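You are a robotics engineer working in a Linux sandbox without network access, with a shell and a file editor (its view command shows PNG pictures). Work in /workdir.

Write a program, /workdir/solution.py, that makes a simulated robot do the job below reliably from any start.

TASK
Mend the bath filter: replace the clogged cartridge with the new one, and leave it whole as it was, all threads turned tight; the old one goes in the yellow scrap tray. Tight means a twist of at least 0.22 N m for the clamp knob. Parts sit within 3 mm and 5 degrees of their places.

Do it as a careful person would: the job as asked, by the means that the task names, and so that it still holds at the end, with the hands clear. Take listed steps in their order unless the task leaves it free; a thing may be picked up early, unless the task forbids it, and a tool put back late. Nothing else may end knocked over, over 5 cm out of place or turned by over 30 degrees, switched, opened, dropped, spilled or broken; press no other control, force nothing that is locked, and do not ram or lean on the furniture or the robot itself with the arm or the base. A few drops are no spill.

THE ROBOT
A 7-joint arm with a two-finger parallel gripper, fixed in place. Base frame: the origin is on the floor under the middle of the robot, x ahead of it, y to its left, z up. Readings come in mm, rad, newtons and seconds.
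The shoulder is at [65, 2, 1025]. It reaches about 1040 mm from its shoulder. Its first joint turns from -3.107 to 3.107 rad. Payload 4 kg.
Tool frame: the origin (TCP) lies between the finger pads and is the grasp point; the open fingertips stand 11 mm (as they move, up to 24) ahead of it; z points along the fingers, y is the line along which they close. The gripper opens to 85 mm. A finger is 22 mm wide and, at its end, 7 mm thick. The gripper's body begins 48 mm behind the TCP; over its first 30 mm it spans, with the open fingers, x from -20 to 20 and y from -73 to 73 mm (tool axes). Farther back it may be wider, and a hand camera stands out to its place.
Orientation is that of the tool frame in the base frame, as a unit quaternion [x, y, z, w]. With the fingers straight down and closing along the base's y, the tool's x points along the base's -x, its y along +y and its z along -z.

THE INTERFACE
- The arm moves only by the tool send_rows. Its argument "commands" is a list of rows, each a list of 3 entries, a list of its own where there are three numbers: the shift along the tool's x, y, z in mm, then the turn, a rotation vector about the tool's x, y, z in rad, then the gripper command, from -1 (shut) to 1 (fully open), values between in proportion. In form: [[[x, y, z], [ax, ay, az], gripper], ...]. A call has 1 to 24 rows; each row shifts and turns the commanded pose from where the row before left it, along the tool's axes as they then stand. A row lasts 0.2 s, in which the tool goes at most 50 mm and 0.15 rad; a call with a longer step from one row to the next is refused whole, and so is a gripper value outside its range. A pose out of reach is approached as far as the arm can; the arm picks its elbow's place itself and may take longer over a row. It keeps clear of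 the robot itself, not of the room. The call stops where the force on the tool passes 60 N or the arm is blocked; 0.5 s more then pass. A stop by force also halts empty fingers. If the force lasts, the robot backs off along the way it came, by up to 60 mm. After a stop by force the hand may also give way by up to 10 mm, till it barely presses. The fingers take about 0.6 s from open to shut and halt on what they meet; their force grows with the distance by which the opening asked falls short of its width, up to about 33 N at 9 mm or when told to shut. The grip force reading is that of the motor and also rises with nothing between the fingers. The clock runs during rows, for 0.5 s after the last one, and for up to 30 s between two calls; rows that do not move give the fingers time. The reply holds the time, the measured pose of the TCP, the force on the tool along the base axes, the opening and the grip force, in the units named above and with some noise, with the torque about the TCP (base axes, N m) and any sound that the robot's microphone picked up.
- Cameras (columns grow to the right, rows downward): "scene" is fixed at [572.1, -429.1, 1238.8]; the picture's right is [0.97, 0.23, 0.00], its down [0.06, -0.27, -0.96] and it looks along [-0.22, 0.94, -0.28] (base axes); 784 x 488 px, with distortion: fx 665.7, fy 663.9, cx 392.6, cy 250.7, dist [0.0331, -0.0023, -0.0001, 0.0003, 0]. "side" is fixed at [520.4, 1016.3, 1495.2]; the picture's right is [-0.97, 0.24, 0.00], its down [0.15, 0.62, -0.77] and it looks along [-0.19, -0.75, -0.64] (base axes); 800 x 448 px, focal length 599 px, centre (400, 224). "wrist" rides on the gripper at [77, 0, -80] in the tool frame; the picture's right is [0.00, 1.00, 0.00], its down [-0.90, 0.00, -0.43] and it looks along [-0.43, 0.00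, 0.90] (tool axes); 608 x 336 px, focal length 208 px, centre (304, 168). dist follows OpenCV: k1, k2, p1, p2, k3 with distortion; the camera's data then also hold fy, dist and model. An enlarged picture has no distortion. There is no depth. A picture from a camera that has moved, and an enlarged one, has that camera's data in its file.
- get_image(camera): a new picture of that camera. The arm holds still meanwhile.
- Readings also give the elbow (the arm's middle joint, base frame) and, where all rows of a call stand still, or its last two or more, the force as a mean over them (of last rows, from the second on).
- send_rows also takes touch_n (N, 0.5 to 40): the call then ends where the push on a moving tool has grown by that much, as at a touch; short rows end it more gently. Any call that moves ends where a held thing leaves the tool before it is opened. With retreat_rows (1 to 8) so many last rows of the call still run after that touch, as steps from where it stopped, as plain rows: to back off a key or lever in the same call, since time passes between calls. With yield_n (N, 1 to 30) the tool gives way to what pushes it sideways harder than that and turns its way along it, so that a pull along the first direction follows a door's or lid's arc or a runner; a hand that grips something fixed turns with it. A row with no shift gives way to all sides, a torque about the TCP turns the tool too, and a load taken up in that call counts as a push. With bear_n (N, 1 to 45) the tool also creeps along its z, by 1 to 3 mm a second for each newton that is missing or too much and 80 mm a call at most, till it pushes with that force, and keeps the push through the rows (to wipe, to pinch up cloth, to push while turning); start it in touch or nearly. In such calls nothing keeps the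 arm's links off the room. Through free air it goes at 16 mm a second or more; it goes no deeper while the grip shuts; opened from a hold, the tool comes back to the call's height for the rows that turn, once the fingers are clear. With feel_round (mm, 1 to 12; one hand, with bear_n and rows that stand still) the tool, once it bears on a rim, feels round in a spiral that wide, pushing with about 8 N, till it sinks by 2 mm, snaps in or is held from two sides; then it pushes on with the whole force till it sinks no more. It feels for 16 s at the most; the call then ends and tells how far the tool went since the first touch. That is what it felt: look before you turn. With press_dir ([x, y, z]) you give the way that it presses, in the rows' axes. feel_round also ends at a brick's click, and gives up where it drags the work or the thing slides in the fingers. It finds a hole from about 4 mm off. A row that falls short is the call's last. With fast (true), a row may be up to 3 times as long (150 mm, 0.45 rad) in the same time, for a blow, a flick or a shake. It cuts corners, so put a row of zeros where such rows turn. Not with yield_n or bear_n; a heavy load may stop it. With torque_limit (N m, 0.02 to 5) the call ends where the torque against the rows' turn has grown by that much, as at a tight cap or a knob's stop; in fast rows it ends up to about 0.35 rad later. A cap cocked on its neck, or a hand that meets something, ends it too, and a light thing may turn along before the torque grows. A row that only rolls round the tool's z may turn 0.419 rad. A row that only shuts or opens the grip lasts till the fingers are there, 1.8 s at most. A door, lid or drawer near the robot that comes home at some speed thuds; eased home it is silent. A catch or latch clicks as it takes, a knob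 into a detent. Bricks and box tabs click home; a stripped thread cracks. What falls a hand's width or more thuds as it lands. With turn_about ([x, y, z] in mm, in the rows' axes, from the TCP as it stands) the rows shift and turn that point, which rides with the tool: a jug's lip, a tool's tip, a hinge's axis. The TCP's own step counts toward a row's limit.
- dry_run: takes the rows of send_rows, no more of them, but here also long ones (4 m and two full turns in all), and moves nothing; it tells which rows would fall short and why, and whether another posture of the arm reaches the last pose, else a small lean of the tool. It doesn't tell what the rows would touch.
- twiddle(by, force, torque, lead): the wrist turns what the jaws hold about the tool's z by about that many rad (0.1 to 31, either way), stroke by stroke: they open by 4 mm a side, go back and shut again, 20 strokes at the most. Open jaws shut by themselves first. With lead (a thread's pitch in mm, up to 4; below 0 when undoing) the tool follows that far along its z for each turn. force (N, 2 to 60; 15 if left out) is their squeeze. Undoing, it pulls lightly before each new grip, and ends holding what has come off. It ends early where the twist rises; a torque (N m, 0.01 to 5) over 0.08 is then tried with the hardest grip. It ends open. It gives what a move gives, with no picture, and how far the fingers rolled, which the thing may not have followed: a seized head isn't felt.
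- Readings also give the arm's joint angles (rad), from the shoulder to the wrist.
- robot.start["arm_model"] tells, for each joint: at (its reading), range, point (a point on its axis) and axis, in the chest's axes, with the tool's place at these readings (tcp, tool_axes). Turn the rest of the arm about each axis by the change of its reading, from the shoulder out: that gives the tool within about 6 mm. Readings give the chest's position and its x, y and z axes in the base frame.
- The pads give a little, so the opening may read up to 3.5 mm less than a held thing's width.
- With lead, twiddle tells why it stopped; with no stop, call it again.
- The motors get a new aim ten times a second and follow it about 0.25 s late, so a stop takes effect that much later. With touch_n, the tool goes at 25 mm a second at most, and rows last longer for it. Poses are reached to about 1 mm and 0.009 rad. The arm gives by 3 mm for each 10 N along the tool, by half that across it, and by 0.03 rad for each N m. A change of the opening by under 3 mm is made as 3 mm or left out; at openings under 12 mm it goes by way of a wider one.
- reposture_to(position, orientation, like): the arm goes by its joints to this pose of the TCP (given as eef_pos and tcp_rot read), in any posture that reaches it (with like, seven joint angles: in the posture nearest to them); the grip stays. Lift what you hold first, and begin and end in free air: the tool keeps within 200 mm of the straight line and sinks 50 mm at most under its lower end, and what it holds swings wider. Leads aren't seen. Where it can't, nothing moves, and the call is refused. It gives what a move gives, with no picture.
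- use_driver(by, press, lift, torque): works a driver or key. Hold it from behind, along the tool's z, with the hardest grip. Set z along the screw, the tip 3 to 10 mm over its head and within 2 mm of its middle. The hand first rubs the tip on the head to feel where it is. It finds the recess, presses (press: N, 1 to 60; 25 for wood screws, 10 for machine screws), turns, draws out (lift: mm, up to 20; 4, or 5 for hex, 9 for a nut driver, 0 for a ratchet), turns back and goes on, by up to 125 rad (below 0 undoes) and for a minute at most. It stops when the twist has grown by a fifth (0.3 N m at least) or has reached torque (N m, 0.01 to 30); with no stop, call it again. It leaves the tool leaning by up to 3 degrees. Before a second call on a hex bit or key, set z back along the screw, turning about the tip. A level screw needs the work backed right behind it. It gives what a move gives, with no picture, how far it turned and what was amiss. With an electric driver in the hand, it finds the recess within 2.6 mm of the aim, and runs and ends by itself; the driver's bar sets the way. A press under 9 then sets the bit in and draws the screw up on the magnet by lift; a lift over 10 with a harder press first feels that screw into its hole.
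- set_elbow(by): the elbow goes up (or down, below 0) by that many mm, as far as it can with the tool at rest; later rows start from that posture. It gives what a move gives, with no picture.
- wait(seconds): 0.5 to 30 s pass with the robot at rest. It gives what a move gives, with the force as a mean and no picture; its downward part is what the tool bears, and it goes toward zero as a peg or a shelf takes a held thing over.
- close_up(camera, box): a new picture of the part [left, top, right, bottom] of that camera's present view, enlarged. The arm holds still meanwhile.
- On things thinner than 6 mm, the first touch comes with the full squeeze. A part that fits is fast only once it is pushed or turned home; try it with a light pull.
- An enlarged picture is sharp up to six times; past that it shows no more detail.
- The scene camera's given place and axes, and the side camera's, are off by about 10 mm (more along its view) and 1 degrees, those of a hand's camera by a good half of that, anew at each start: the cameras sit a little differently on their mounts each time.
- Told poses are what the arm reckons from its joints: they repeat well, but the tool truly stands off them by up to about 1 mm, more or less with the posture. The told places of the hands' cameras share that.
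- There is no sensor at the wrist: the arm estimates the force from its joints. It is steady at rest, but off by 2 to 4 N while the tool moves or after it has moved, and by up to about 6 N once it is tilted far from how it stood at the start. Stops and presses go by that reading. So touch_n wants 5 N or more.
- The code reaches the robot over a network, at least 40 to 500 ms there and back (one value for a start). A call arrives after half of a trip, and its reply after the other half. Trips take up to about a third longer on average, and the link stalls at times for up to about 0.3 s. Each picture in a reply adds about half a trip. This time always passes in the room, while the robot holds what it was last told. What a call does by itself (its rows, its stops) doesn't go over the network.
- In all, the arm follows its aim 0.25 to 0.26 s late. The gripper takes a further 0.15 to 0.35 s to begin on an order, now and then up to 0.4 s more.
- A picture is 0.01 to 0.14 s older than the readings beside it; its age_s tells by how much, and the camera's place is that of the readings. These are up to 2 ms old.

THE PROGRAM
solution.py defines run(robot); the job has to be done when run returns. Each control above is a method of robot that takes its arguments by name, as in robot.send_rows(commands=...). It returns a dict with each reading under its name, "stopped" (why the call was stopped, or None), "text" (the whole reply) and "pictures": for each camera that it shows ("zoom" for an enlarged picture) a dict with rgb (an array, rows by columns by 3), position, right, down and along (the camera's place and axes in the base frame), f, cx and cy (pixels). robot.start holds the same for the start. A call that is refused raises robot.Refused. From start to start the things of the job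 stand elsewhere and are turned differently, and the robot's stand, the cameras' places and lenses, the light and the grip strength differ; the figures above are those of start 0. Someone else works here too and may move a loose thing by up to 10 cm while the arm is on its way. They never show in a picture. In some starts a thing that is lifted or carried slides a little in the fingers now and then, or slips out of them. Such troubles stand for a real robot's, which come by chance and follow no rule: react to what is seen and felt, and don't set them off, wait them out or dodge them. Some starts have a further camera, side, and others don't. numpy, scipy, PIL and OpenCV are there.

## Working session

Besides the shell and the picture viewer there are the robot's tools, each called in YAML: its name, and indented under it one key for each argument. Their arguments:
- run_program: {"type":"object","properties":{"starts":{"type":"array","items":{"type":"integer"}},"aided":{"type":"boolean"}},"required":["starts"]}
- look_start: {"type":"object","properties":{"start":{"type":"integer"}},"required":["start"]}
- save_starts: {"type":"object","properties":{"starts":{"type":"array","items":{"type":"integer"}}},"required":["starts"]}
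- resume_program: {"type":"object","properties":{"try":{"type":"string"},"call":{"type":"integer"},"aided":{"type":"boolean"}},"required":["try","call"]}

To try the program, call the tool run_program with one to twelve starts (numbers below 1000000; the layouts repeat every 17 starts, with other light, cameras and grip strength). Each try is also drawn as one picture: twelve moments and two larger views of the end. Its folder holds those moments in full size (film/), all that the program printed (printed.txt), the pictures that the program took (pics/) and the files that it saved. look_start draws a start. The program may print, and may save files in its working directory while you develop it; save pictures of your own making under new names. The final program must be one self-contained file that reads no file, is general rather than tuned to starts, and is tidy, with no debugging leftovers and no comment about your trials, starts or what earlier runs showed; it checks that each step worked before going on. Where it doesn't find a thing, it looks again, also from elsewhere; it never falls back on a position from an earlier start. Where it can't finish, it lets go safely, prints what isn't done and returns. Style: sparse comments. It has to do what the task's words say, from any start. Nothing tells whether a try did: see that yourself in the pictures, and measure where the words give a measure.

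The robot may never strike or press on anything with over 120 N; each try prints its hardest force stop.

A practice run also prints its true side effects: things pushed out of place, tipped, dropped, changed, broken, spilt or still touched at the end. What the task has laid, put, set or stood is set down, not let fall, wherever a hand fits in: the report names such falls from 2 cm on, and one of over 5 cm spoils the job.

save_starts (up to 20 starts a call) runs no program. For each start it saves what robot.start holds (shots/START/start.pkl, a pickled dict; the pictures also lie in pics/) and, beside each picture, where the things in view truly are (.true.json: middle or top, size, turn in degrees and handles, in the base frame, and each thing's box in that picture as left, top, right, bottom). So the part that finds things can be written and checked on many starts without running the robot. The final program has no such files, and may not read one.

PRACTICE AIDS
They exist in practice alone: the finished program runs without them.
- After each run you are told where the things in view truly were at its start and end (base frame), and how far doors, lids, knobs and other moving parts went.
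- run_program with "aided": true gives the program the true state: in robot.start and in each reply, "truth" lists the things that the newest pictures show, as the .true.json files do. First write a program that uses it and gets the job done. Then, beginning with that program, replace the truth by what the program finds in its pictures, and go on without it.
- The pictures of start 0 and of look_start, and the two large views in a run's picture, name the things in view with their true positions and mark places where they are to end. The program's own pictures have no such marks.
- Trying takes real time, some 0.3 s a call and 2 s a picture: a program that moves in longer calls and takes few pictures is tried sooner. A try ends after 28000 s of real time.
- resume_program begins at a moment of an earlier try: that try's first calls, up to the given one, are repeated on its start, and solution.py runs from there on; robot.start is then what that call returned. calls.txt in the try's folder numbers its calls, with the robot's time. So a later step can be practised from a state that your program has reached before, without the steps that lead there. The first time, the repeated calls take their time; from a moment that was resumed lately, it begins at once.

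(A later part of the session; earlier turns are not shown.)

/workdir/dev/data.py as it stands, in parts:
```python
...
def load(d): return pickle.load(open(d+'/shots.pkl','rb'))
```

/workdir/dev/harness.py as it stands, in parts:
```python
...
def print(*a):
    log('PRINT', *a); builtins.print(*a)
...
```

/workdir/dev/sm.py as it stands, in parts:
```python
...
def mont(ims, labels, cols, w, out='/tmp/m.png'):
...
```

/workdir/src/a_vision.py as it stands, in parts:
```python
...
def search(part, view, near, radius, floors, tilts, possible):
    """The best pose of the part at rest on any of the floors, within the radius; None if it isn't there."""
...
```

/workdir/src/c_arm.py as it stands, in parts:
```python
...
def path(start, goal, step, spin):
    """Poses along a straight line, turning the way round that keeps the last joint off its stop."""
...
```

```bash
cd /workdir && cat dev/harness.py dev/drops.py dev/errs.py dev/sm.py; ls runs | tail -30
```

```text
# ================= dev harness
import pickle, time, traceback, builtins
LOG = open('log.txt', 'w')
TRUTH = {}
T0 = time.time()
def log(*a):
    LOG.write(' '.join(str(x) for x in a) + '\n'); LOG.flush()
def print(*a):
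    log('PRINT', *a); builtins.print(*a)
def r1(x, n=1): return np.round(np.array(x, float), n).tolist()
def fmt(x):
    if isinstance(x, Pose): return f'P{r1(x.p)}/{np.degrees(x.tilt):.1f}'
    if isinstance(x, Part): return x.name
    if isinstance(x, np.ndarray): return str(r1(x, 2)) if x.size < 8 else 'arr'
    if isinstance(x, (list, tuple)): return '(' + ' '.join(fmt(y) for y in x[:3]) + ')'
    if isinstance(x, (float, np.floating)): return f'{x:.2f}'
    if isinstance(x, View): return 'view'
    return str(x)[:60]
class Spy:
    def __init__(s, robot):
        s.r = robot; s.start = robot.start; s.Refused = robot.Refused; s.n = 0; s.pics = 0; s.base = None
        for t in robot.start.get('truth', []): TRUTH[t['name']] = t
    def __getattr__(s, name):
        def call(**kw):
            try: l = getattr(s.r, name)(**kw)
            except s.Refused as e:
                log('   REFUSED', name, e); raise
            s.n += 1
            for t in l.get('truth') or []: TRUTH[t['name']] = t
            b = TRUTH.get('filter base')
            if b and (b['centre'], b['yaw']) != getattr(s, 'base', None) : s.base = (b['centre'], b['yaw']); log('BASE', s.base)
            opts = {k: v for k, v in kw.items() if k not in ('commands', 'orientation', 'like')}
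            if name in ('get_image', 'close_up'):
                s.pics += 1; log(f'   #{s.n} pic{s.pics}', opts)
            elif name == 'dry_run': log(f'   #{s.n} dry', l['text'][:150])
            elif name != 'wait':
                extra = [k[:60] + ':' + str(v)[:110] for k, v in l.items() if k not in ('stopped', 'text', 'time', 'eef_pos', 'tcp_rot', 'force', 'wrist_torque', 'opening', 'gripper_force', 'joint angles', 'elbow', 'chest position', 'chest axes', 'truth', 'pictures', 'mean force') and not k.startswith(('joints allow', 'stopped'))]
                log(f'   #{s.n}', name[:4], len(kw.get('commands', [])), opts or '', 't', l['time'], l['eef_pos'], 'F', l['force'], l['wrist_torque'][2], 'o', l['opening'], l['gripper_force'], 'j', r1(l['joint angles']), (l['stopped'] or '')[:70], *extra)
            return l
        return call
def err(part, pose):
    t = TRUTH.get(part.name)
    if not t or not isinstance(pose, Pose): return ''
    return f"ERR {r1(pose.at([0, 0, -part.height / 2]) - t['centre'])} tilt {t['tilt']} yaw {t['yaw']}"
def trace(cls, name):
    f = getattr(cls, name)
    def g(self, *a, **k):
        if name not in QUIET: log(name, *[fmt(x) for x in a])
        try: out = f(self, *a, **k)
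        except Mishap as e:
            log(' !!', name, e); raise
        part = a[0] if a and isinstance(a[0], Part) else getattr(self, 'held', None)
        if out is not None or name in QUIET: log(' ->', name, fmt(part), fmt(out), err(part, out) if part else '', *MERIT[-1:] * (name in QUIET))
        if name == 'calibrate': log('FOOT', r1(self.bench.foot), 'mount', r1(self.arm.mount, 3), err(KNOB, self.bench.seat(KNOB)))
        if name == 'survey':
            log('TRAY', fmt(self.bench.tray), TRUTH.get('yellow scrap tray'))
            cv2.imwrite('relief.png', np.uint8(np.clip((self.bench.relief() - self.bench.z) * 2, 0, 255))[::-1])
        return out
    setattr(cls, name, g)
QUIET = ('inspect', 'check_hold', 'spot')
MERIT = []
_verified = verified
def verified(*a, **k):
    out = _verified(*a, **k); MERIT.append(f'm{out[1]:.2f}'); MERIT[:] = [' '.join(' '.join(MERIT).split()[-3:])]; return out
for n in ('sight_knob calibrate survey inspect spot locate approach lift check_hold take carry touch_down release park scrap bring_to_stud lower_over_stud secure fit '
          'seize_knob knob_is_free undo_knob start_thread tighten turn_till_slip recover').split():
    if hasattr(Job, n): trace(Job, n)
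_run = run
def run(robot):
    spy = Spy(robot)
    try: _run(spy)
    except Exception:
        log(traceback.format_exc()); builtins.print(traceback.format_exc()[-600:])
    log('END', TRUTH, 'calls', spy.n, 'pics', spy.pics, 'cpu', time.process_time(), 'real', time.time() - T0)


# ================= dev: deliberate drops
import random
JOB = []
_init = Job.__init__
def init(self, robot): _init(self, robot); JOB.append(self)
Job.__init__ = init
SAVED = []
_search = search
def search(part, view, *a):
    out = _search(part, view, *a)
    if DROPPED:
        SAVED.append(dict(part=part.name, view=dict(rgb=view.raw, position=view.camera.p, right=view.camera.R[:, 0], down=view.camera.R[:, 1], along=view.camera.R[:, 2], f=view.f, cx=view.centre[0], cy=view.centre[1]), hand=(view.hand.p, view.hand.R), opening=view.opening, args=a[:4], truth=TRUTH.get(part.name), out=out and (out.p, out.R)))
        pickle.dump(SAVED, open('searches.pkl', 'wb'))
    return out
_vinit = View.__init__
def vinit(self, picture, *a): _vinit(self, picture, *a); self.raw = picture['rgb']
View.__init__ = vinit
DROPPED = []
_carry, _send = Job.carry, Arm.send
STATE = dict(left=None, n=0)
def carry(self, *a, **k):
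    if 'rng' not in STATE:
        STATE['rng'] = random.Random(int(self.arm.cameras['scene']['rgb'].sum()) + SEED)
        STATE['plan'] = set(STATE['rng'].sample(range(6), DROPS))
    step = STEP[0]
    if step in STATE['plan'] and self.bench.poses[self.held].tilt < 0.15:
        STATE['plan'].discard(step); STATE['left'] = STATE['rng'].randint(1, 12)
    try: return _carry(self, *a, **k)
    finally: STATE['left'] = None
def send(self, rows, **limits):
    if STATE['left'] is None or limits: return _send(self, rows, **limits)
    if len(rows) <= STATE['left']:
        STATE['left'] -= len(rows); return _send(self, rows)
    k, STATE['left'] = STATE['left'], None
    part = JOB[0].held
    g = min(part.width + 12, 85) / 42.5 - 1
    _send(self, rows[:k] + [[r[0], r[1], g] for r in rows[k:k + 3]])
    _send(self, [[STILL, STILL, -1]])
    DROPPED.append(part.name); print('DROP', part.name, r1(self.pose.p, 0))
    raise Mishap('test drop')
Job.carry, Arm.send = carry, send
STEP = [-4]
_persist = Job.persist
def persist(self, *a): STEP[0] += 1; return _persist(self, *a)
Job.persist = persist
import sys,re,glob,numpy as np
for d in sorted(glob.glob('runs/'+sys.argv[1]+'*')):
    L=open(d+'/log.txt').read().split('\n')
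    E={}
    for l in L:
        m=re.match(r' -> (inspect|check_hold|spot) (.*?) (None|P\S+ \S+ \S+/(\S+) ERR (\[.*?\]) tilt (\d+))',l)
        if m: E.setdefault(m[2][:6],[]).append(None if m[3]=='None' else eval(m[5])+[float(m[4])-int(m[6])])
    out=[]
    for k,v in E.items():
        a=np.array([x for x in v if x]); 
        out.append(f"{k}: none {sum(x is None for x in v)} xy {np.hypot(a[:,0],a[:,1]).max():.1f} z {a[:,2].min():.1f}..{a[:,2].max():.1f} t {abs(a[:,3]).max():.1f}")
    print(d[5:],' | '.join(out))
    for l in L:
        if l.startswith('PRINT') or 'REFUSED' in l or 'feel_round' in l or 'Traceback' in l: print('     ',l[:230])
import sys, pickle, numpy as np, cv2
from PIL import Image
def mont(ims, labels, cols, w, out='/tmp/m.png'):
    L=[]
    for im,l in zip(ims,labels):
        h=int(im.shape[0]*w/im.shape[1]); im=cv2.resize(np.ascontiguousarray(im),(w,h),interpolation=cv2.INTER_AREA if w<im.shape[1] else cv2.INTER_CUBIC)
        cv2.putText(im,str(l),(3,12),0,0.42,(0,0,0),3);cv2.putText(im,str(l),(3,12),0,0.42,(0,255,255),1); L.append(im)
    H=max(i.shape[0] for i in L)
    L=[np.pad(i,((0,H-i.shape[0]),(0,0),(0,0))) for i in L]
    while len(L)%cols: L.append(L[0]*0)
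    Image.fromarray(np.vstack([np.hstack(L[i:i+cols]) for i in range(0,len(L),cols)])).save(out)
if __name__=='__main__':
    S=pickle.load(open(f'runs/{sys.argv[1]}/shots.pkl','rb'))
    idx=list(range(len(S)))[eval('slice('+sys.argv[2]+')')]
    mont([S[i]['cam']['rgb'] for i in idx],[f"{i} {S[i]['tag']}" for i in idx],int(sys.argv[3]),int(sys.argv[4]))
019_start7
020_start11
021_start7
022_start11
023_start7
024_start11
025_start1
025_start10
025_start12
025_start16
025_start2002
025_start3
025_start3003
025_start4
025_start5
025_start5005
025_start8
025_start9
026_start0
026_start1
026_start12
026_start13
026_start15
026_start2
026_start3
026_start4
026_start5
026_start6
026_start7
026_start9
```

run_program:
  starts: [101,102,103,104]

```text
start 101: the program ran to its end; ended at 452 s after 385 calls; force stops 0; side effects: bf knob is still touched; picture: runs/027_start101/film.png
truly, at the start (base frame, mm): new cartridge middle [561.0, 142.0, 810.0], turned -37.0 degrees; filter bowl middle [424.0, 311.0, 862.0], turned -45.0 degrees; clamp knob middle [424.0, 311.0, 941.0], turned -45.0 degrees; clogged cartridge middle [424.0, 311.0, 854.0], turned -45.0 degrees; yellow scrap tray top [261.0, 437.0, 764.0], turned -52.0 degrees; yellow scrap tray middle [261.0, 437.0, 777.0], turned -52.0 degrees; filter base middle [424.0, 311.0, 850.0], turned -45.0 degrees
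truly, at the end (base frame, mm): new cartridge middle [424.0, 312.0, 854.0], turned -11.0 degrees; filter bowl middle [423.0, 311.0, 862.0], turned -45.0 degrees; clamp knob middle [470.0, 121.0, 930.0], turned 46.0 degrees; clogged cartridge middle [259.0, 439.0, 814.0], turned -20.0 degrees; yellow scrap tray top [262.0, 437.0, 764.0], turned -52.0 degrees; filter base middle [424.0, 312.0, 850.0], turned -45.0 degrees; sponge middle [707.0, 311.0, 776.0]; yellow scrap tray middle [262.0, 437.0, 777.0], turned -52.0 degrees
Mishap: the clamp knob has moved.
Mishap: the clamp knob has moved.
Mishap: the clamp knob has moved.
Mishap: the hand has no room for the clamp knob.
Mishap: the hand has no room for the clamp knob.
Mishap: the hand has no room for the clamp knob.
Mishap: the hand has no room for the clamp knob.
Mishap: the hand has no room for the clamp knob.
Mishap: the hand has no room for the clamp knob.
Not done: starting the knob, tightening the knob

start 102: the program ran to its end; ended at 753 s after 432 calls; force stops 0; side effects: none; picture: runs/027_start102/film.png
truly, at the start (base frame, mm): new cartridge middle [600.0, 332.0, 810.0], turned 74.0 degrees; filter bowl middle [495.0, 453.0, 862.0], turned -45.0 degrees; clamp knob middle [495.0, 453.0, 941.0], turned -45.0 degrees; clogged cartridge middle [495.0, 453.0, 854.0], turned -45.0 degrees; yellow scrap tray top [258.0, 563.0, 764.0], turned -41.0 degrees
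truly, at the end (base frame, mm): new cartridge middle [495.0, 454.0, 854.0], turned 85.0 degrees; filter bowl middle [495.0, 454.0, 862.0], turned -38.0 degrees; clamp knob middle [496.0, 454.0, 941.0], turned -60.0 degrees; clogged cartridge middle [255.0, 560.0, 814.0], turned -20.0 degrees; yellow scrap tray top [258.0, 563.0, 764.0], turned -41.0 degrees; filter base middle [496.0, 454.0, 850.0], turned -50.0 degrees; yellow scrap tray middle [258.0, 563.0, 777.0], turned -41.0 degrees
Mishap: the arm fell short.
Mishap: the filter bowl has moved.

start 103: the program ran to its end; ended at 673 s after 417 calls; force stops 0; side effects: none; picture: runs/027_start103/film.png
truly, at the start (base frame, mm): new cartridge middle [605.0, 37.0, 810.0], turned 145.0 degrees; filter bowl middle [460.0, 276.0, 862.0], turned -45.0 degrees; clamp knob middle [460.0, 276.0, 941.0], turned -45.0 degrees; clogged cartridge middle [460.0, 276.0, 854.0], turned -45.0 degrees; yellow scrap tray top [255.0, 395.0, 764.0], turned -14.0 degrees; yellow scrap tray middle [255.0, 395.0, 777.0], turned -14.0 degrees; filter base middle [460.0, 276.0, 850.0], turned -45.0 degrees
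truly, at the end (base frame, mm): new cartridge middle [459.0, 275.0, 854.0], turned 175.0 degrees; filter bowl middle [459.0, 276.0, 862.0], turned -43.0 degrees; clamp knob middle [459.0, 276.0, 941.0], turned -57.0 degrees; clogged cartridge middle [247.0, 392.0, 814.0], turned -14.0 degrees; yellow scrap tray top [255.0, 395.0, 764.0], turned -13.0 degrees; filter base middle [459.0, 276.0, 850.0], turned -45.0 degrees; yellow scrap tray middle [255.0, 395.0, 777.0], turned -13.0 degrees

start 104: the program ran to its end; ended at 600 s after 415 calls; force stops 0; side effects: none; picture: runs/027_start104/film.png
truly, at the start (base frame, mm): new cartridge middle [720.0, 191.0, 810.0], turned 15.0 degrees; filter bowl middle [601.0, 347.0, 862.0], turned -45.0 degrees; clamp knob middle [601.0, 347.0, 941.0], turned -45.0 degrees; clogged cartridge middle [601.0, 347.0, 854.0], turned -45.0 degrees; yellow scrap tray top [434.0, 501.0, 764.0], turned -49.0 degrees
truly, at the end (base frame, mm): new cartridge middle [601.0, 347.0, 854.0], turned 32.0 degrees; filter bowl middle [600.0, 347.0, 862.0], turned -45.0 degrees; clamp knob middle [601.0, 347.0, 941.0], turned -54.0 degrees; clogged cartridge middle [433.0, 502.0, 814.0], turned -24.0 degrees; yellow scrap tray top [435.0, 501.0, 764.0], turned -49.0 degrees; filter base middle [601.0, 347.0, 850.0], turned -45.0 degrees; yellow scrap tray middle [435.0, 501.0, 777.0], turned -49.0 degrees
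```

```bash
cd /workdir && for s in 0 1 2; do echo == $s; grep -n -v '^   #' runs/026_start$s/log.txt | grep -v BASE | awk '/DROP clamp/{f=1} f' | cut -c1-200 | head -60; done
```

```text
== 0
645:PRINT DROP clamp knob [615.0, 170.0, 984.0]
646: !! carry test drop
647: !! bring_to_stud test drop
648: !! start_thread test drop
649:PRINT Mishap: test drop.
650:recover clamp knob
653:locate clamp knob [615.0, 170.0, 984.4]
658: -> spot clamp knob P[561.9, 135.5, 760.6]/174.4 ERR [1.1, 2.1, 0.5] tilt 180 yaw -146.0 m0.50 m0.52 m0.48
659:take clamp knob
660:approach clamp knob
661: !! approach the hand has no room for the clamp knob
662: !! take the hand has no room for the clamp knob
663:PRINT Mishap: the hand has no room for the clamp knob.
664:recover clamp knob
667: -> inspect clamp knob P[561.3, 135.0, 759.8]/174.6 ERR [0.6, 2.1, -0.2] tilt 180 yaw -146.0 m0.52 m0.48 m1.00
668:take clamp knob
669:approach clamp knob
670: !! approach the hand has no room for the clamp knob
671: !! take the hand has no room for the clamp knob
672:PRINT Mishap: the hand has no room for the clamp knob.
673:recover clamp knob
676: -> inspect clamp knob P[561.5, 134.7, 759.5]/174.6 ERR [0.7, 1.8, -0.6] tilt 180 yaw -146.0 m0.48 m1.00 m1.00
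677:take clamp knob
678:approach clamp knob
679: !! approach the hand has no room for the clamp knob
680: !! take the hand has no room for the clamp knob
681:PRINT Mishap: the hand has no room for the clamp knob.
682:recover clamp knob
685: -> inspect clamp knob P[561.6, 134.5, 759.3]/174.7 ERR [0.8, 1.7, -0.8] tilt 180 yaw -146.0 m1.00 m1.00 m1.00
686:take clamp knob
687:approach clamp knob
688: !! approach the hand has no room for the clamp knob
689: !! take the hand has no room for the clamp knob
690:PRINT Mishap: the hand has no room for the clamp knob.
691:recover clamp knob
694: -> inspect clamp knob P[561.3, 134.5, 759.2]/174.7 ERR [0.5, 1.7, -0.9] tilt 180 yaw -146.0 m1.00 m1.00 m1.00
695:take clamp knob
696:approach clamp knob
697: !! approach the hand has no room for the clamp knob
698: !! take the hand has no room for the clamp knob
699:PRINT Mishap: the hand has no room for the clamp knob.
700:recover clamp knob
703: -> inspect clamp knob P[561.4, 135.0, 757.5]/175.8 ERR [0.3, 2.0, -2.6] tilt 180 yaw -146.0 m1.00 m1.00 m1.00
704:locate clamp knob [561.86, 135.5, 760.59]
710: -> spot clamp knob P[562.5, 135.5, 781.5]/2.9 ERR [1.2, 2.6, -4.5] tilt 180 yaw -146.0 m0.52 m0.61 m0.00
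711:take clamp knob
712:approach clamp knob
717: -> inspect clamp knob P[562.3, 135.2, 780.9]/0.7 ERR [0.4, 2.2, -5.1] tilt 180 yaw -146.0 m0.61 m0.00 m0.84
721: -> inspect clamp knob P[562.9, 135.2, 781.2]/0.2 ERR [0.9, 2.2, -4.8] tilt 180 yaw -146.0 m0.00 m0.84 m0.83
724: -> inspect clamp knob P[562.5, 135.3, 781.4]/0.0 ERR [0.5, 2.3, -4.6] tilt 180 yaw -146.0 m0.84 m0.83 m0.82
728:lift clamp knob
730: -> check_hold clamp knob P[563.3, 135.8, 781.4]/0.4 ERR [0.3, 2.7, -4.6] tilt 180 yaw -146.0 m0.78 m0.78 m0.48
732:secure
734: -> check_hold clamp knob P[562.5, 135.6, 805.4]/0.8 ERR [0.7, 2.6, -4.6] tilt 180 yaw -146.0 m0.76 m0.75 m0.78
735:start_thread
736:bring_to_stud
737:carry ([494.83, 454.55, 982.38]) 0 2
740:secure
742: -> check_hold clamp knob P[563.0, 135.3, 982.9]/0.4 ERR [-0.0, 2.3, -5.1] tilt 180 yaw -146.0 m0.78 m0.78 m0.50
746: -> carry clamp knob P[494.8, 454.5, 982.4]/0.0 ERR [0.8, 0.5, -5.6] tilt 179 yaw 146.0
== 1
244:PRINT DROP clamp knob [546.0, 239.0, 978.0]
245: !! carry test drop
246: !! park test drop
247:PRINT Mishap: test drop.
248:recover clamp knob
251:locate clamp knob [546.1, 239.2, 978.5]
257: -> spot clamp knob P[783.9, 185.4, 776.1]/1.5 ERR [-0.5, -4.7, -9.9] tilt 180 yaw -82.0 m0.00 m0.00 m0.55
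258:take clamp knob
259:approach clamp knob
260: !! approach the hand has no room for the clamp knob
261: !! take the hand has no room for the clamp knob
262:PRINT Mishap: the hand has no room for the clamp knob.
263:recover clamp knob
266: -> inspect clamp knob P[784.0, 184.8, 775.1]/1.5 ERR [-0.3, -5.2, -10.9] tilt 180 yaw -82.0 m0.00 m0.55 m0.89
267:take clamp knob
268:approach clamp knob
269: !! approach the hand has no room for the clamp knob
270: !! take the hand has no room for the clamp knob
271:PRINT Mishap: the hand has no room for the clamp knob.
272:recover clamp knob
275: -> inspect clamp knob P[784.0, 184.8, 774.5]/1.5 ERR [-0.4, -5.3, -11.5] tilt 180 yaw -82.0 m0.55 m0.89 m0.92
276:take clamp knob
277:approach clamp knob
278: !! approach the hand has no room for the clamp knob
279: !! take the hand has no room for the clamp knob
280:PRINT Mishap: the hand has no room for the clamp knob.
281:recover clamp knob
284: -> inspect clamp knob P[783.7, 184.6, 774.5]/1.7 ERR [-0.7, -5.5, -11.5] tilt 180 yaw -82.0 m0.89 m0.92 m0.89
285:take clamp knob
286:approach clamp knob
287: !! approach the hand has no room for the clamp knob
288: !! take the hand has no room for the clamp knob
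289:PRINT Mishap: the hand has no room for the clamp knob.
290:recover clamp knob
293: -> inspect clamp knob P[783.3, 184.0, 773.8]/1.7 ERR [-1.0, -6.1, -12.2] tilt 180 yaw -82.0 m0.92 m0.89 m0.89
294:locate clamp knob [783.87, 185.44, 776.11]
299: -> spot clamp knob P[782.3, 187.8, 777.7]/8.7 ERR [-0.0, -1.2, -8.1] tilt 180 yaw -82.0 m0.44 m0.47 m0.49
300:take clamp knob
301:approach clamp knob
302: !! approach the hand has no room for the clamp knob
303: !! take the hand has no room for the clamp knob
304:PRINT Mishap: the hand has no room for the clamp knob.
305:recover clamp knob
308: -> inspect clamp knob P[782.3, 187.4, 777.3]/8.3 ERR [-0.1, -1.6, -8.5] tilt 180 yaw -82.0 m0.47 m0.49 m1.00
309:take clamp knob
310:approach clamp knob
311: !! approach the hand has no room for the clamp knob
312: !! take the hand has no room for the clamp knob
313:PRINT Mishap: the hand has no room for the clamp knob.
314:recover clamp knob
317: -> inspect clamp knob P[782.1, 187.1, 776.4]/8.1 ERR [-0.3, -1.9, -9.4] tilt 180 yaw -82.0 m0.49 m1.00 m1.00
318:take clamp knob
319:approach clamp knob
320: !! approach the hand has no room for the clamp knob
321: !! take the hand has no room for the clamp knob
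322:PRINT Mishap: the hand has no room for the clamp knob.
323:recover clamp knob
326: -> inspect clamp knob P[781.2, 187.0, 776.4]/8.2 ERR [-1.2, -2.1, -9.5] tilt 180 yaw -82.0 m1.00 m1.00 m0.92
327:take clamp knob
328:approach clamp knob
== 2
250:PRINT DROP clamp knob [570.0, 203.0, 982.0]
251: !! carry test drop
252: !! park test drop
253:PRINT Mishap: test drop.
254:recover clamp knob
257:locate clamp knob [570.2, 203.2, 982.4]
263: -> spot clamp knob P[433.3, 240.8, 779.6]/92.6 ERR [-1.7, -0.2, -0.8] tilt 90 yaw -4.0 m0.60 m0.74 m0.60
264:take clamp knob
265:approach clamp knob
266: !! approach the hand has no room for the clamp knob
267: !! take the hand has no room for the clamp knob
268:PRINT Mishap: the hand has no room for the clamp knob.
269:recover clamp knob
272: -> inspect clamp knob P[427.2, 243.6, 759.0]/90.3 ERR [-7.8, 2.5, -21.9] tilt 90 yaw -4.0 m0.74 m0.60 m0.69
273:locate clamp knob [433.32, 240.81, 779.61]
278: -> spot clamp knob P[433.0, 240.2, 779.6]/90.6 ERR [-1.8, -0.9, -1.3] tilt 90 yaw -4.0 m0.00 m0.00 m0.00
279:take clamp knob
280:approach clamp knob
281: !! approach the hand has no room for the clamp knob
282: !! take the hand has no room for the clamp knob
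283:PRINT Mishap: the hand has no room for the clamp knob.
284:recover clamp knob
287: -> inspect clamp knob P[433.4, 241.6, 749.8]/89.5 ERR [-1.4, 0.6, -31.3] tilt 90 yaw -4.0 m0.00 m0.00 m0.69
288:locate clamp knob [433.03, 240.15, 779.59]
293: -> spot clamp knob P[433.6, 240.1, 780.0]/90.1 ERR [-1.4, -1.0, -1.0] tilt 90 yaw -4.0 m0.91 m0.73 m0.51
294:take clamp knob
295:approach clamp knob
296: !! approach the hand has no room for the clamp knob
297: !! take the hand has no room for the clamp knob
298:PRINT Mishap: the hand has no room for the clamp knob.
299:recover clamp knob
302: -> inspect clamp knob P[433.2, 241.2, 753.6]/89.0 ERR [-1.8, 0.2, -27.6] tilt 90 yaw -4.0 m0.73 m0.51 m0.68
303:locate clamp knob [433.62, 240.08, 780.0]
308: -> spot clamp knob P[432.8, 240.0, 780.1]/90.7 ERR [-2.0, -1.1, -0.8] tilt 90 yaw -4.0 m0.71 m0.00 m0.00
309:take clamp knob
310:approach clamp knob
311: !! approach the hand has no room for the clamp knob
312: !! take the hand has no room for the clamp knob
313:PRINT Mishap: the hand has no room for the clamp knob.
314:recover clamp knob
317: -> inspect clamp knob P[433.2, 241.4, 749.9]/89.7 ERR [-1.6, 0.3, -31.2] tilt 90 yaw -4.0 m0.00 m0.00 m0.65
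318:locate clamp knob [432.84, 239.97, 780.08]
323: -> spot clamp knob P[433.7, 240.1, 781.9]/90.5 ERR [-1.2, -1.0, 1.0] tilt 90 yaw -4.0 m0.86 m0.76 m0.51
324:take clamp knob
325:approach clamp knob
326: !! approach the hand has no room for the clamp knob
327: !! take the hand has no room for the clamp knob
328:PRINT Mishap: the hand has no room for the clamp knob.
329:recover clamp knob
332: -> inspect clamp knob P[433.5, 240.9, 760.8]/88.8 ERR [-1.4, -0.2, -20.4] tilt 90 yaw -4.0 m0.76 m0.51 m0.76
333:locate clamp knob [433.75, 240.08, 781.86]
338: -> spot clamp knob P[433.5, 240.2, 786.1]/93.1 ERR [-1.3, -0.9, 5.8] tilt 90 yaw -4.0 m0.86 m0.73 m0.56
339:take clamp knob
340:approach clamp knob
341: !! approach the hand has no room for the clamp knob
342: !! take the hand has no room for the clamp knob
343:PRINT Mishap: the hand has no room for the clamp knob.
344:recover clamp knob
347: -> inspect clamp knob P[433.5, 240.7, 761.6]/91.8 ERR [-1.4, -0.4, -19.0] tilt 90 yaw -4.0 m0.73 m0.56 m0.75
348:locate clamp knob [433.53, 240.17, 786.07]
```

View /workdir/runs/027_start101/film.png

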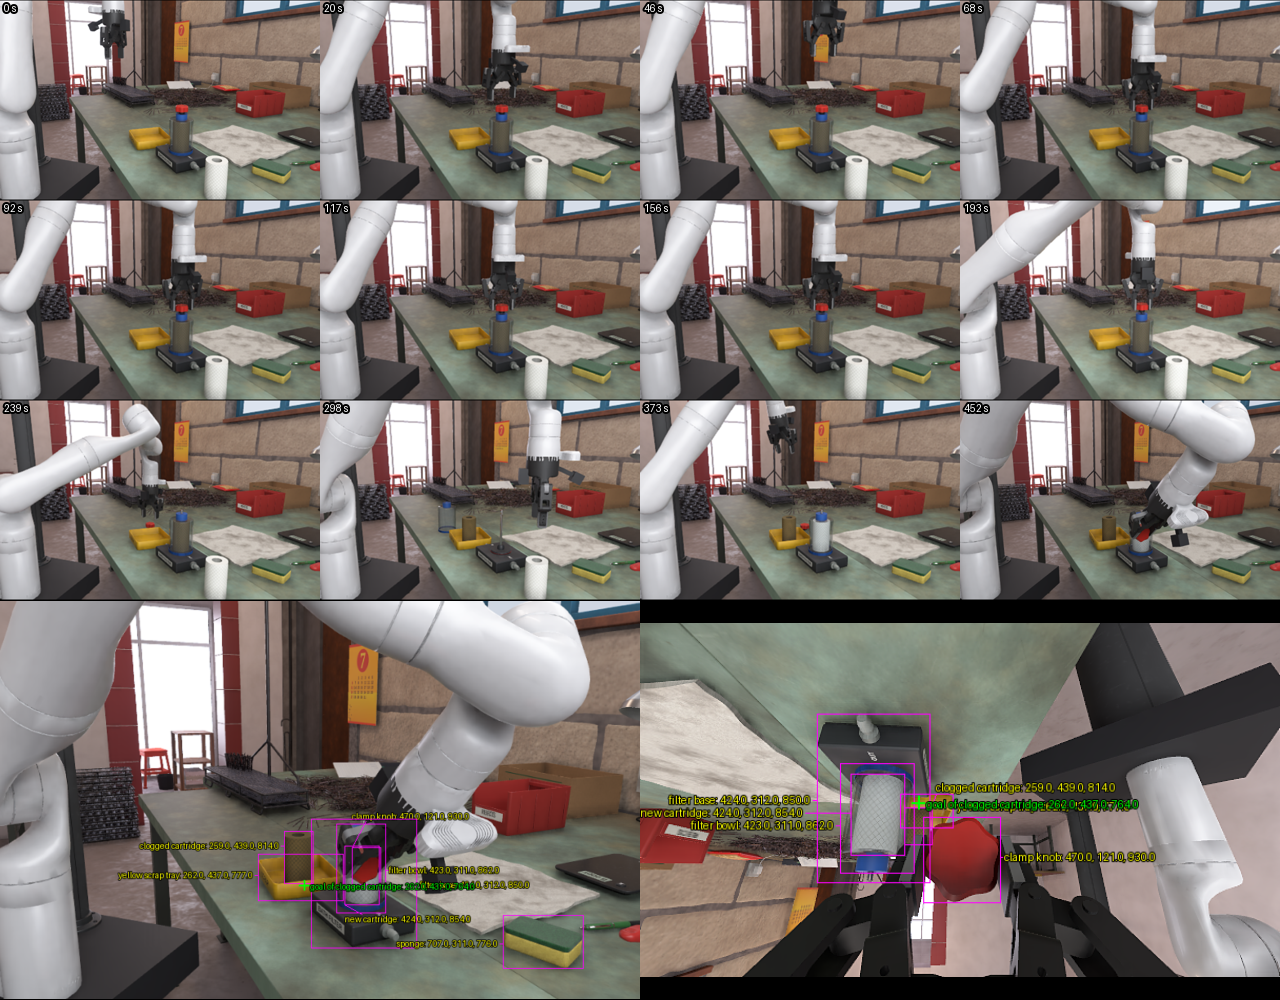

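```bash
cd /workdir && ls runs/027_start101 runs/027_start101/pics | tail -30; tail -90 runs/027_start101/calls.txt | cut -c1-220
```

```text
380_zoom.json
380_zoom.png
385_zoom.json
385_zoom.png
388_zoom.json
388_zoom.png
390_zoom.json
390_zoom.png
395_wrist.json
395_wrist.png
396_zoom.json
396_zoom.png
400_zoom.json
400_zoom.png
402_zoom.json
402_zoom.png
406_wrist.json
406_wrist.png
407_zoom.json
407_zoom.png
411_zoom.json
411_zoom.png
414_zoom.json
414_zoom.png
417_zoom.json
417_zoom.png
421_zoom.json
421_zoom.png
423_zoom.json
423_zoom.png
296 360.6 s close_up
297 361.7 s send_rows
298 361.8 s dry_run
299 364.4 s send_rows
300 365.8 s send_rows
301 365.9 s close_up
302 367.2 s send_rows
303 367.3 s close_up
304 370.2 s send_rows
305 371.6 s send_rows
306 373.2 s send_rows
307 373.2 s get_image
308 373.8 s close_up
309 374.4 s dry_run
310 375.7 s send_rows
311 378.4 s send_rows
312 378.5 s close_up
313 379.4 s send_rows
314 380.2 s send_rows
315 380.3 s close_up
316 383.6 s send_rows
317 383.7 s close_up
318 384.6 s send_rows
319 385.4 s send_rows
320 387.1 s send_rows
321 387.2 s close_up
322 388.4 s send_rows
323 388.5 s close_up
324 388.8 s dry_run
325 388.9 s dry_run
326 389.0 s dry_run
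327 389.2 s dry_run
328 391.1 s send_rows
329 391.2 s close_up
330 395.9 s send_rows
331 397.5 s send_rows
332 397.6 s close_up
333 398.8 s send_rows
334 399.6 s send_rows
335 401.2 s send_rows
336 401.3 s close_up
337 402.6 s send_rows
338 403.8 s send_rows
339 403.9 s close_up
340 404.1 s dry_run
341 404.9 s send_rows
342 407.9 s send_rows
343 408.7 s send_rows
344 408.9 s close_up
345 409.7 s send_rows
346 410.5 s send_rows
347 410.6 s close_up
348 411.9 s send_rows
349 412.0 s close_up
350 414.1 s send_rows
351 416.6 s send_rows
352 417.4 s send_rows
353 417.4 s get_image
354 417.8 s close_up
355 418.1 s dry_run
356 420.6 s send_rows
357 422.6 s send_rows
358 422.7 s close_up
359 424.0 s send_rows
360 424.1 s close_up
361 426.0 s send_rows
362 428.5 s send_rows
363 429.3 s send_rows
364 429.4 s get_image
365 429.7 s close_up
366 430.0 s dry_run
367 434.1 s send_rows
368 436.1 s send_rows
369 436.2 s close_up
370 437.1 s send_rows
371 437.9 s send_rows
372 437.9 s close_up
373 441.2 s send_rows
374 441.3 s close_up
375 442.2 s send_rows
376 443.0 s send_rows
377 444.9 s send_rows
378 445.0 s close_up
379 446.2 s send_rows
380 446.3 s close_up
381 447.4 s send_rows
382 448.5 s send_rows
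383 449.5 s send_rows
384 450.6 s send_rows
385 451.6 s send_rows
```

```bash
cd /workdir && python - <<'E'
import sys,glob,numpy as np
sys.path.insert(0,'dev')
from sm import mont
from PIL import Image
fs=sorted(glob.glob('runs/027_start101/pics/*.png'))[-30:]
mont([np.array(Image.open(f).convert('RGB')) for f in fs],[f.split('/')[-1] for f in fs],5,304)
E
```

```text
(no output)
```

View /tmp/m.png

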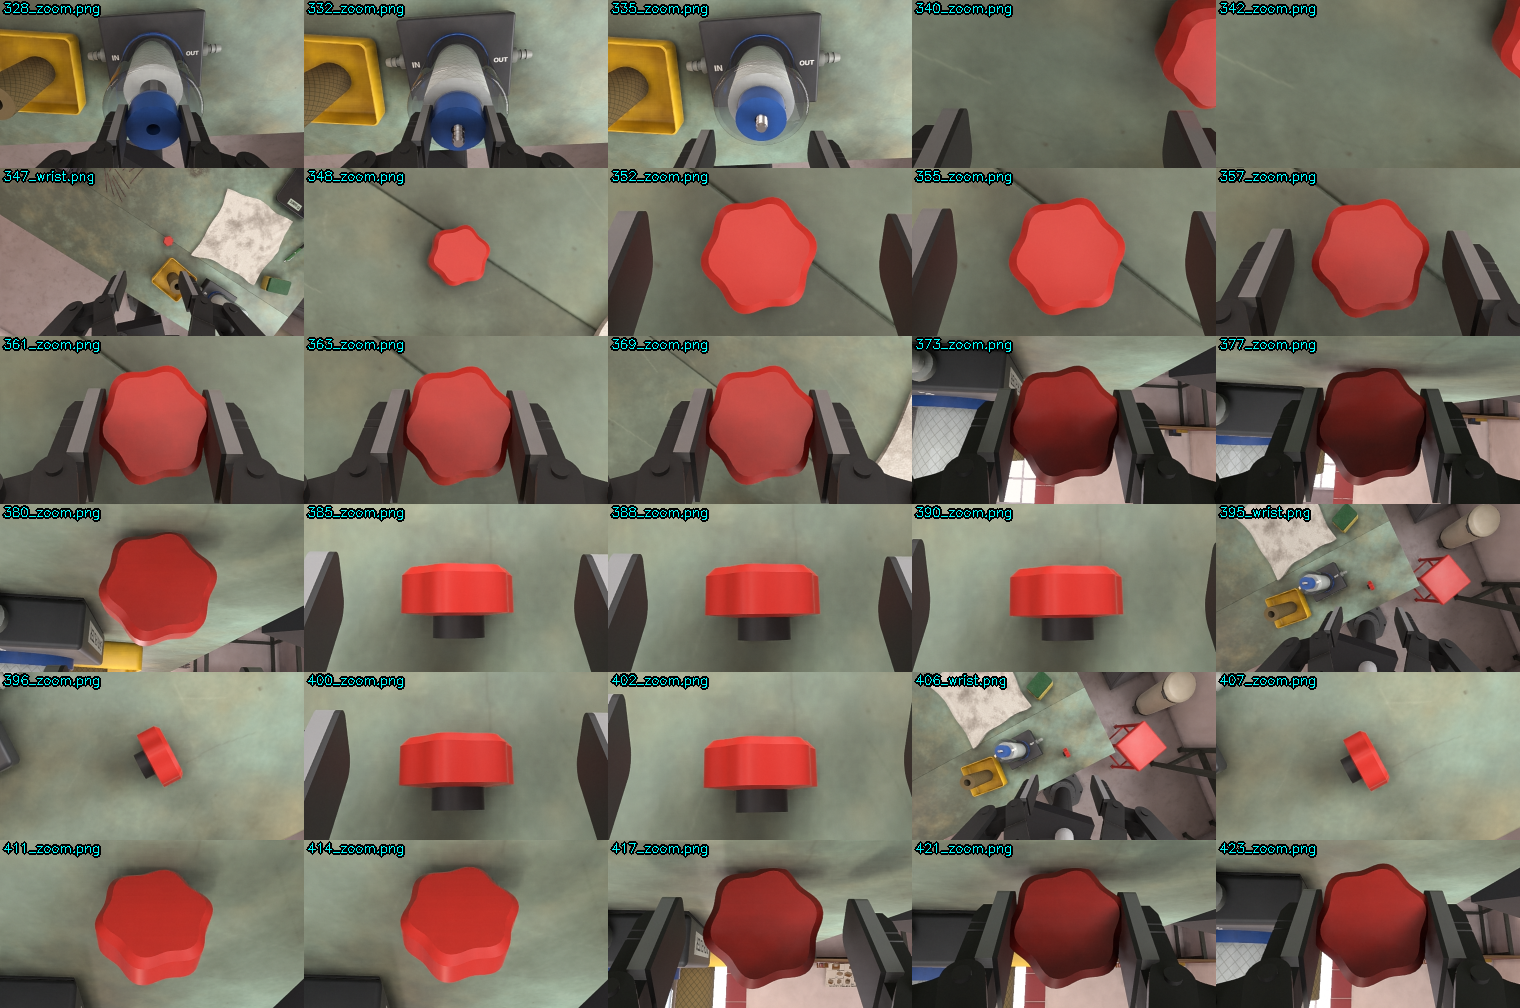

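```bash
cd /workdir && python - <<'E'
import sys,glob,pickle,numpy as np
sys.path.insert(0,'dev')
from sm import mont
ims,ls=[],[]
for f in sorted(glob.glob('runs/026*/searches.pkl')):
    S=pickle.load(open(f,'rb'))
    last=None
    for i,s in enumerate(S):
        if s['part']=='clamp knob' and s['view']['f']>300 and s['truth']:
            key=(tuple(s['truth']['centre']),s['truth']['tilt'])
            if key==last: continue
            last=key
            ims.append(s['view']['rgb']); ls.append(f"{f[14:16]} {i} {s['truth']['centre']} {s['truth']['tilt']}")
print(len(ims))
mont(ims,ls,4,380)
E
sed -n 1,400p runs/027_start102/printed.txt; awk '{d=$2-p; p=$2; if (d>8) print $0, d}' runs/027_start102/calls.txt | head -40
```

```text
15
Mishap: the arm fell short.
Mishap: the filter bowl has moved.
405 710.3 s send_rows 8.7
```

View /tmp/m.png

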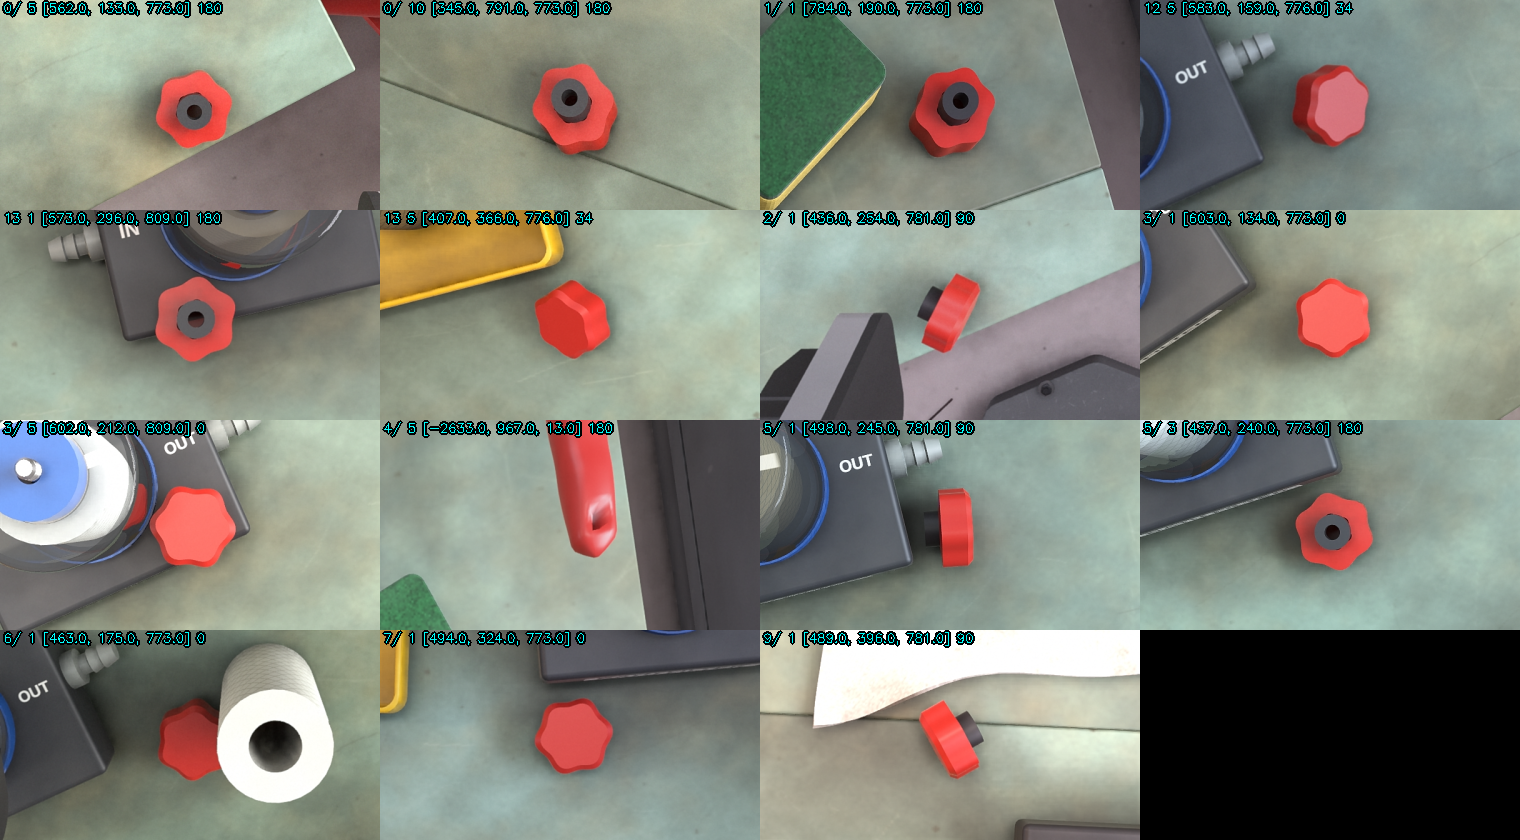

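View /workdir/runs/027_start102/film.png

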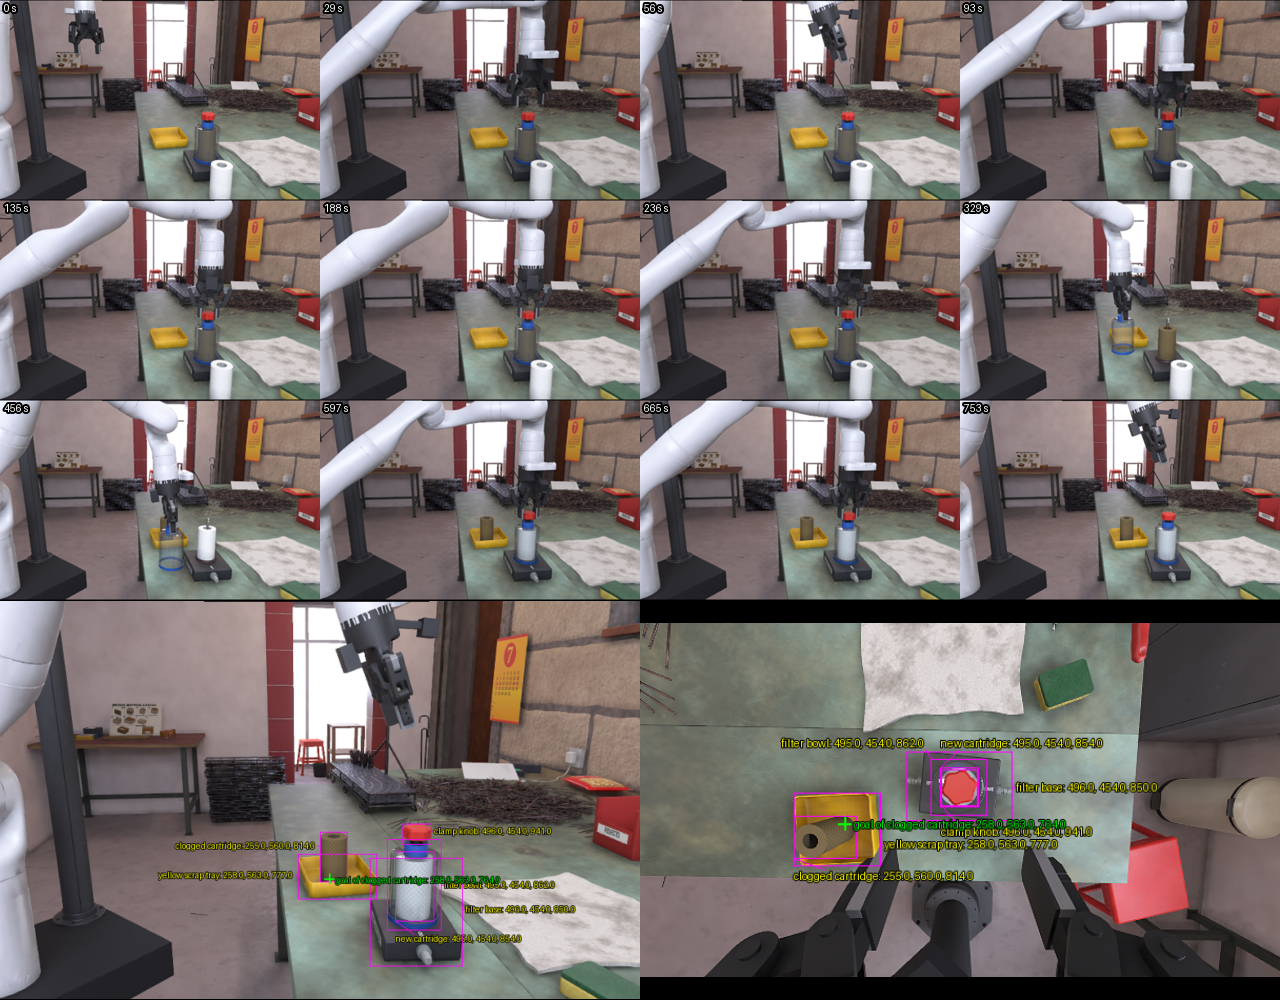

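```bash
cd /workdir && for d in runs/025_* runs/026_start3 runs/026_start12 runs/026_start15; do echo == $d; awk '/^tighten/{f=1} f' $d/log.txt | python3 -c "
import sys,re
out=[];seen=False
for l in sys.stdin:
    if l.startswith('turn_till'): out.append('|T')
    if l.startswith('seize'): out.append('|S')
    if l.startswith('BASE'): out.append('B'+l.split('],')[1].strip())
    m=re.search(r'send (\d+) (\{.*?\})? ?t .* F \[.*?\] (\S+) o (\S+) (\S+)',l)
    if m and (m[1]=='3' or m[2]): out.append(m[3]+('L' if m[2] else '')); g=m[5]
print(' '.join(out[-45:]), 'grip', g if out else '')
"; done
```

```text
== runs/025_start1
|S -0.02L |S -0.07L |S -0.12L |S -0.18L |S 0.01L |S 0.05L |S -0.15L |S -0.27L |S 0.15L 0.06L -0.14L |S -0.09L -0.11L -0.03L |S -0.13L -0.16L 0.12L |S 0.12L |T |S -0.04 0.05 0.14 -0.09 0.29 0.39 0.44 0.78 0.79 0.64 -0.06 -0.04 grip 0.1
== runs/025_start10
|S 0.18L |S 0.03L |S 0.18L |S 0.03L |S 0.14L |S 0.11L |S 0.12L |S 0.07L |S 0.15L 0.14L 0.14L |S 0.03L 0.05L 0.05L |S 0.24L 0.07L |T |S 0.51 0.68 0.76 0.53 -0.03 grip 0.0
== runs/025_start12
|S -0.1L |S -0.03L |S 0.05L |S 0.01L |S 0.03L |S -0.09L |S -0.18L |S -0.18L |S 0.02L 0.09L -0.05L |S 0.02L 0.05L -0.12L |S 0.06L -0.27L |T |S 0.67 0.37 0.36 0.75 0.57 0.74 -0.03 grip 0.0
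== runs/025_start16
|S 0.01L |S 0.18L |S 0.03L |S 0.23L |S 0.0L |S -0.19L |S 0.13L |S 0.12L |S 0.08L 0.08L 0.02L |S 0.26L 0.03L 0.16L |S 0.03L -0.36L |T |S 0.35 0.92 0.59 1.0 0.69 0.09 grip 0.1
== runs/025_start2002
|S 0.06L |S 0.1L |S -0.04L |S 0.09L |S -0.13L |S -0.11L |S 0.0L |S -0.09L |S 0.03L -0.23L -0.16L |S -0.04L -0.16L -0.04L |S 0.0L -0.58L |T |S 0.7 0.81 0.42 0.94 0.89 0.09 grip 0.0
== runs/025_start3
|S 0.03L |S 0.11L |S 0.0L |S 0.05L |S 0.01L |S 0.08L |S -0.03L |S 0.02L |S 0.11L 0.1L 0.1L |S 0.15L 0.18L 0.12L |S 0.17L -0.17L |T |S 0.54 0.24 0.76 1.03 0.96 0.32 0.07 grip 0.2
== runs/025_start3003
 grip 
== runs/025_start4
|S 0.05L |S 0.08L |S -0.01L |S 0.06L |S 0.03L |S -0.16L |S 0.06L |S 0.09L -0.01L -0.05L |S -0.02L 0.01L -0.05L |S -0.02L -0.08L -0.07L |S -0.08L -0.34L |T |S 0.43 0.4 0.79 0.46 0.55 0.64 -0.16 grip 0.1
== runs/025_start5
|S 0.02L |S -0.11L |S 0.01L |S -0.17L |S -0.16L |S 0.02L |S 0.18L |S -0.02L |S 0.05L 0.2L 0.05L |S -0.04L 0.02L 0.01L |S -0.05L -0.32L |T |S 0.54 0.91 0.82 0.64 0.52 0.0 grip 0.1
== runs/025_start5005
|S -0.13L |S -0.12L |S -0.14L |S -0.35L |S -0.18L |S -0.26L |S -0.21L |S -0.1L |S -0.14L -0.05L -0.2L |S -0.08L -0.02L -0.01L |S -0.36L -0.11L |T |S 0.04 0.0 0.17 0.27 0.42 0.49 0.36 0.64 0.46 -0.08 0.02 grip 0.0
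== runs/025_start8
|S 0.01L |S -0.15L |S -0.01L |S 0.05L |S 0.01L |S -0.02L |S -0.05L |S -0.02L 0.05L 0.01L |S -0.11L -0.05L 0.08L |S -0.01L -0.05L -0.01L |S 0.03L -0.42L |T |S 0.67 0.73 0.64 0.45 -0.14 grip 0.1
== runs/025_start9
|S -0.16L |S -0.06L |S -0.07L |S -0.13L |S -0.16L |S -0.09L |S -0.01L |S -0.11L 0.01L -0.09L |S -0.07L 0.12L -0.09L |S -0.09L 0.0L -0.1L |S -0.1L -0.29L |T |S 0.27 0.51 0.65 0.52 0.55 -0.16 grip 0.0
== runs/026_start3
|S 0.23L |S -0.1L |S 0.09L |S 0.06L |S 0.13L |S 0.12L |S 0.16L |S 0.01L |S 0.01L 0.13L 0.28L |S 0.09L 0.07L 0.06L |S B-45.0) 0.08L 0.07L 0.09L |S 0.28L |T |S 0.64 0.36 0.84 0.86 1.1 0.79 0.03 grip 0.2
== runs/026_start12
|S -0.07L |S 0.02L |S -0.08L |S -0.06L |S -0.23L |S -0.01L |S -0.03L |S -0.03L |S 0.01L 0.01L 0.03L |S -0.04L -0.04L 0.03L |S -0.11L -0.16L |T |S 0.09 0.35 B-45.0) 0.45 0.75 0.5 B-46.0) 0.43 B-46.0) 0.61 0.31 0.46 -0.11 grip 0.1
== runs/026_start15
|S -0.05L |S 0.08L |S -0.05L |S 0.04L |S 0.01L |S 0.13L |S 0.07L |S 0.14L 0.03L 0.1L |S 0.06L 0.07L 0.01L |S 0.03L -0.03L -0.04L |S -0.07L -0.32L |T |S -0.05 0.67 0.89 0.34 0.34 B-45.0) 0.85 0.75 -0.03 grip 0.0
```

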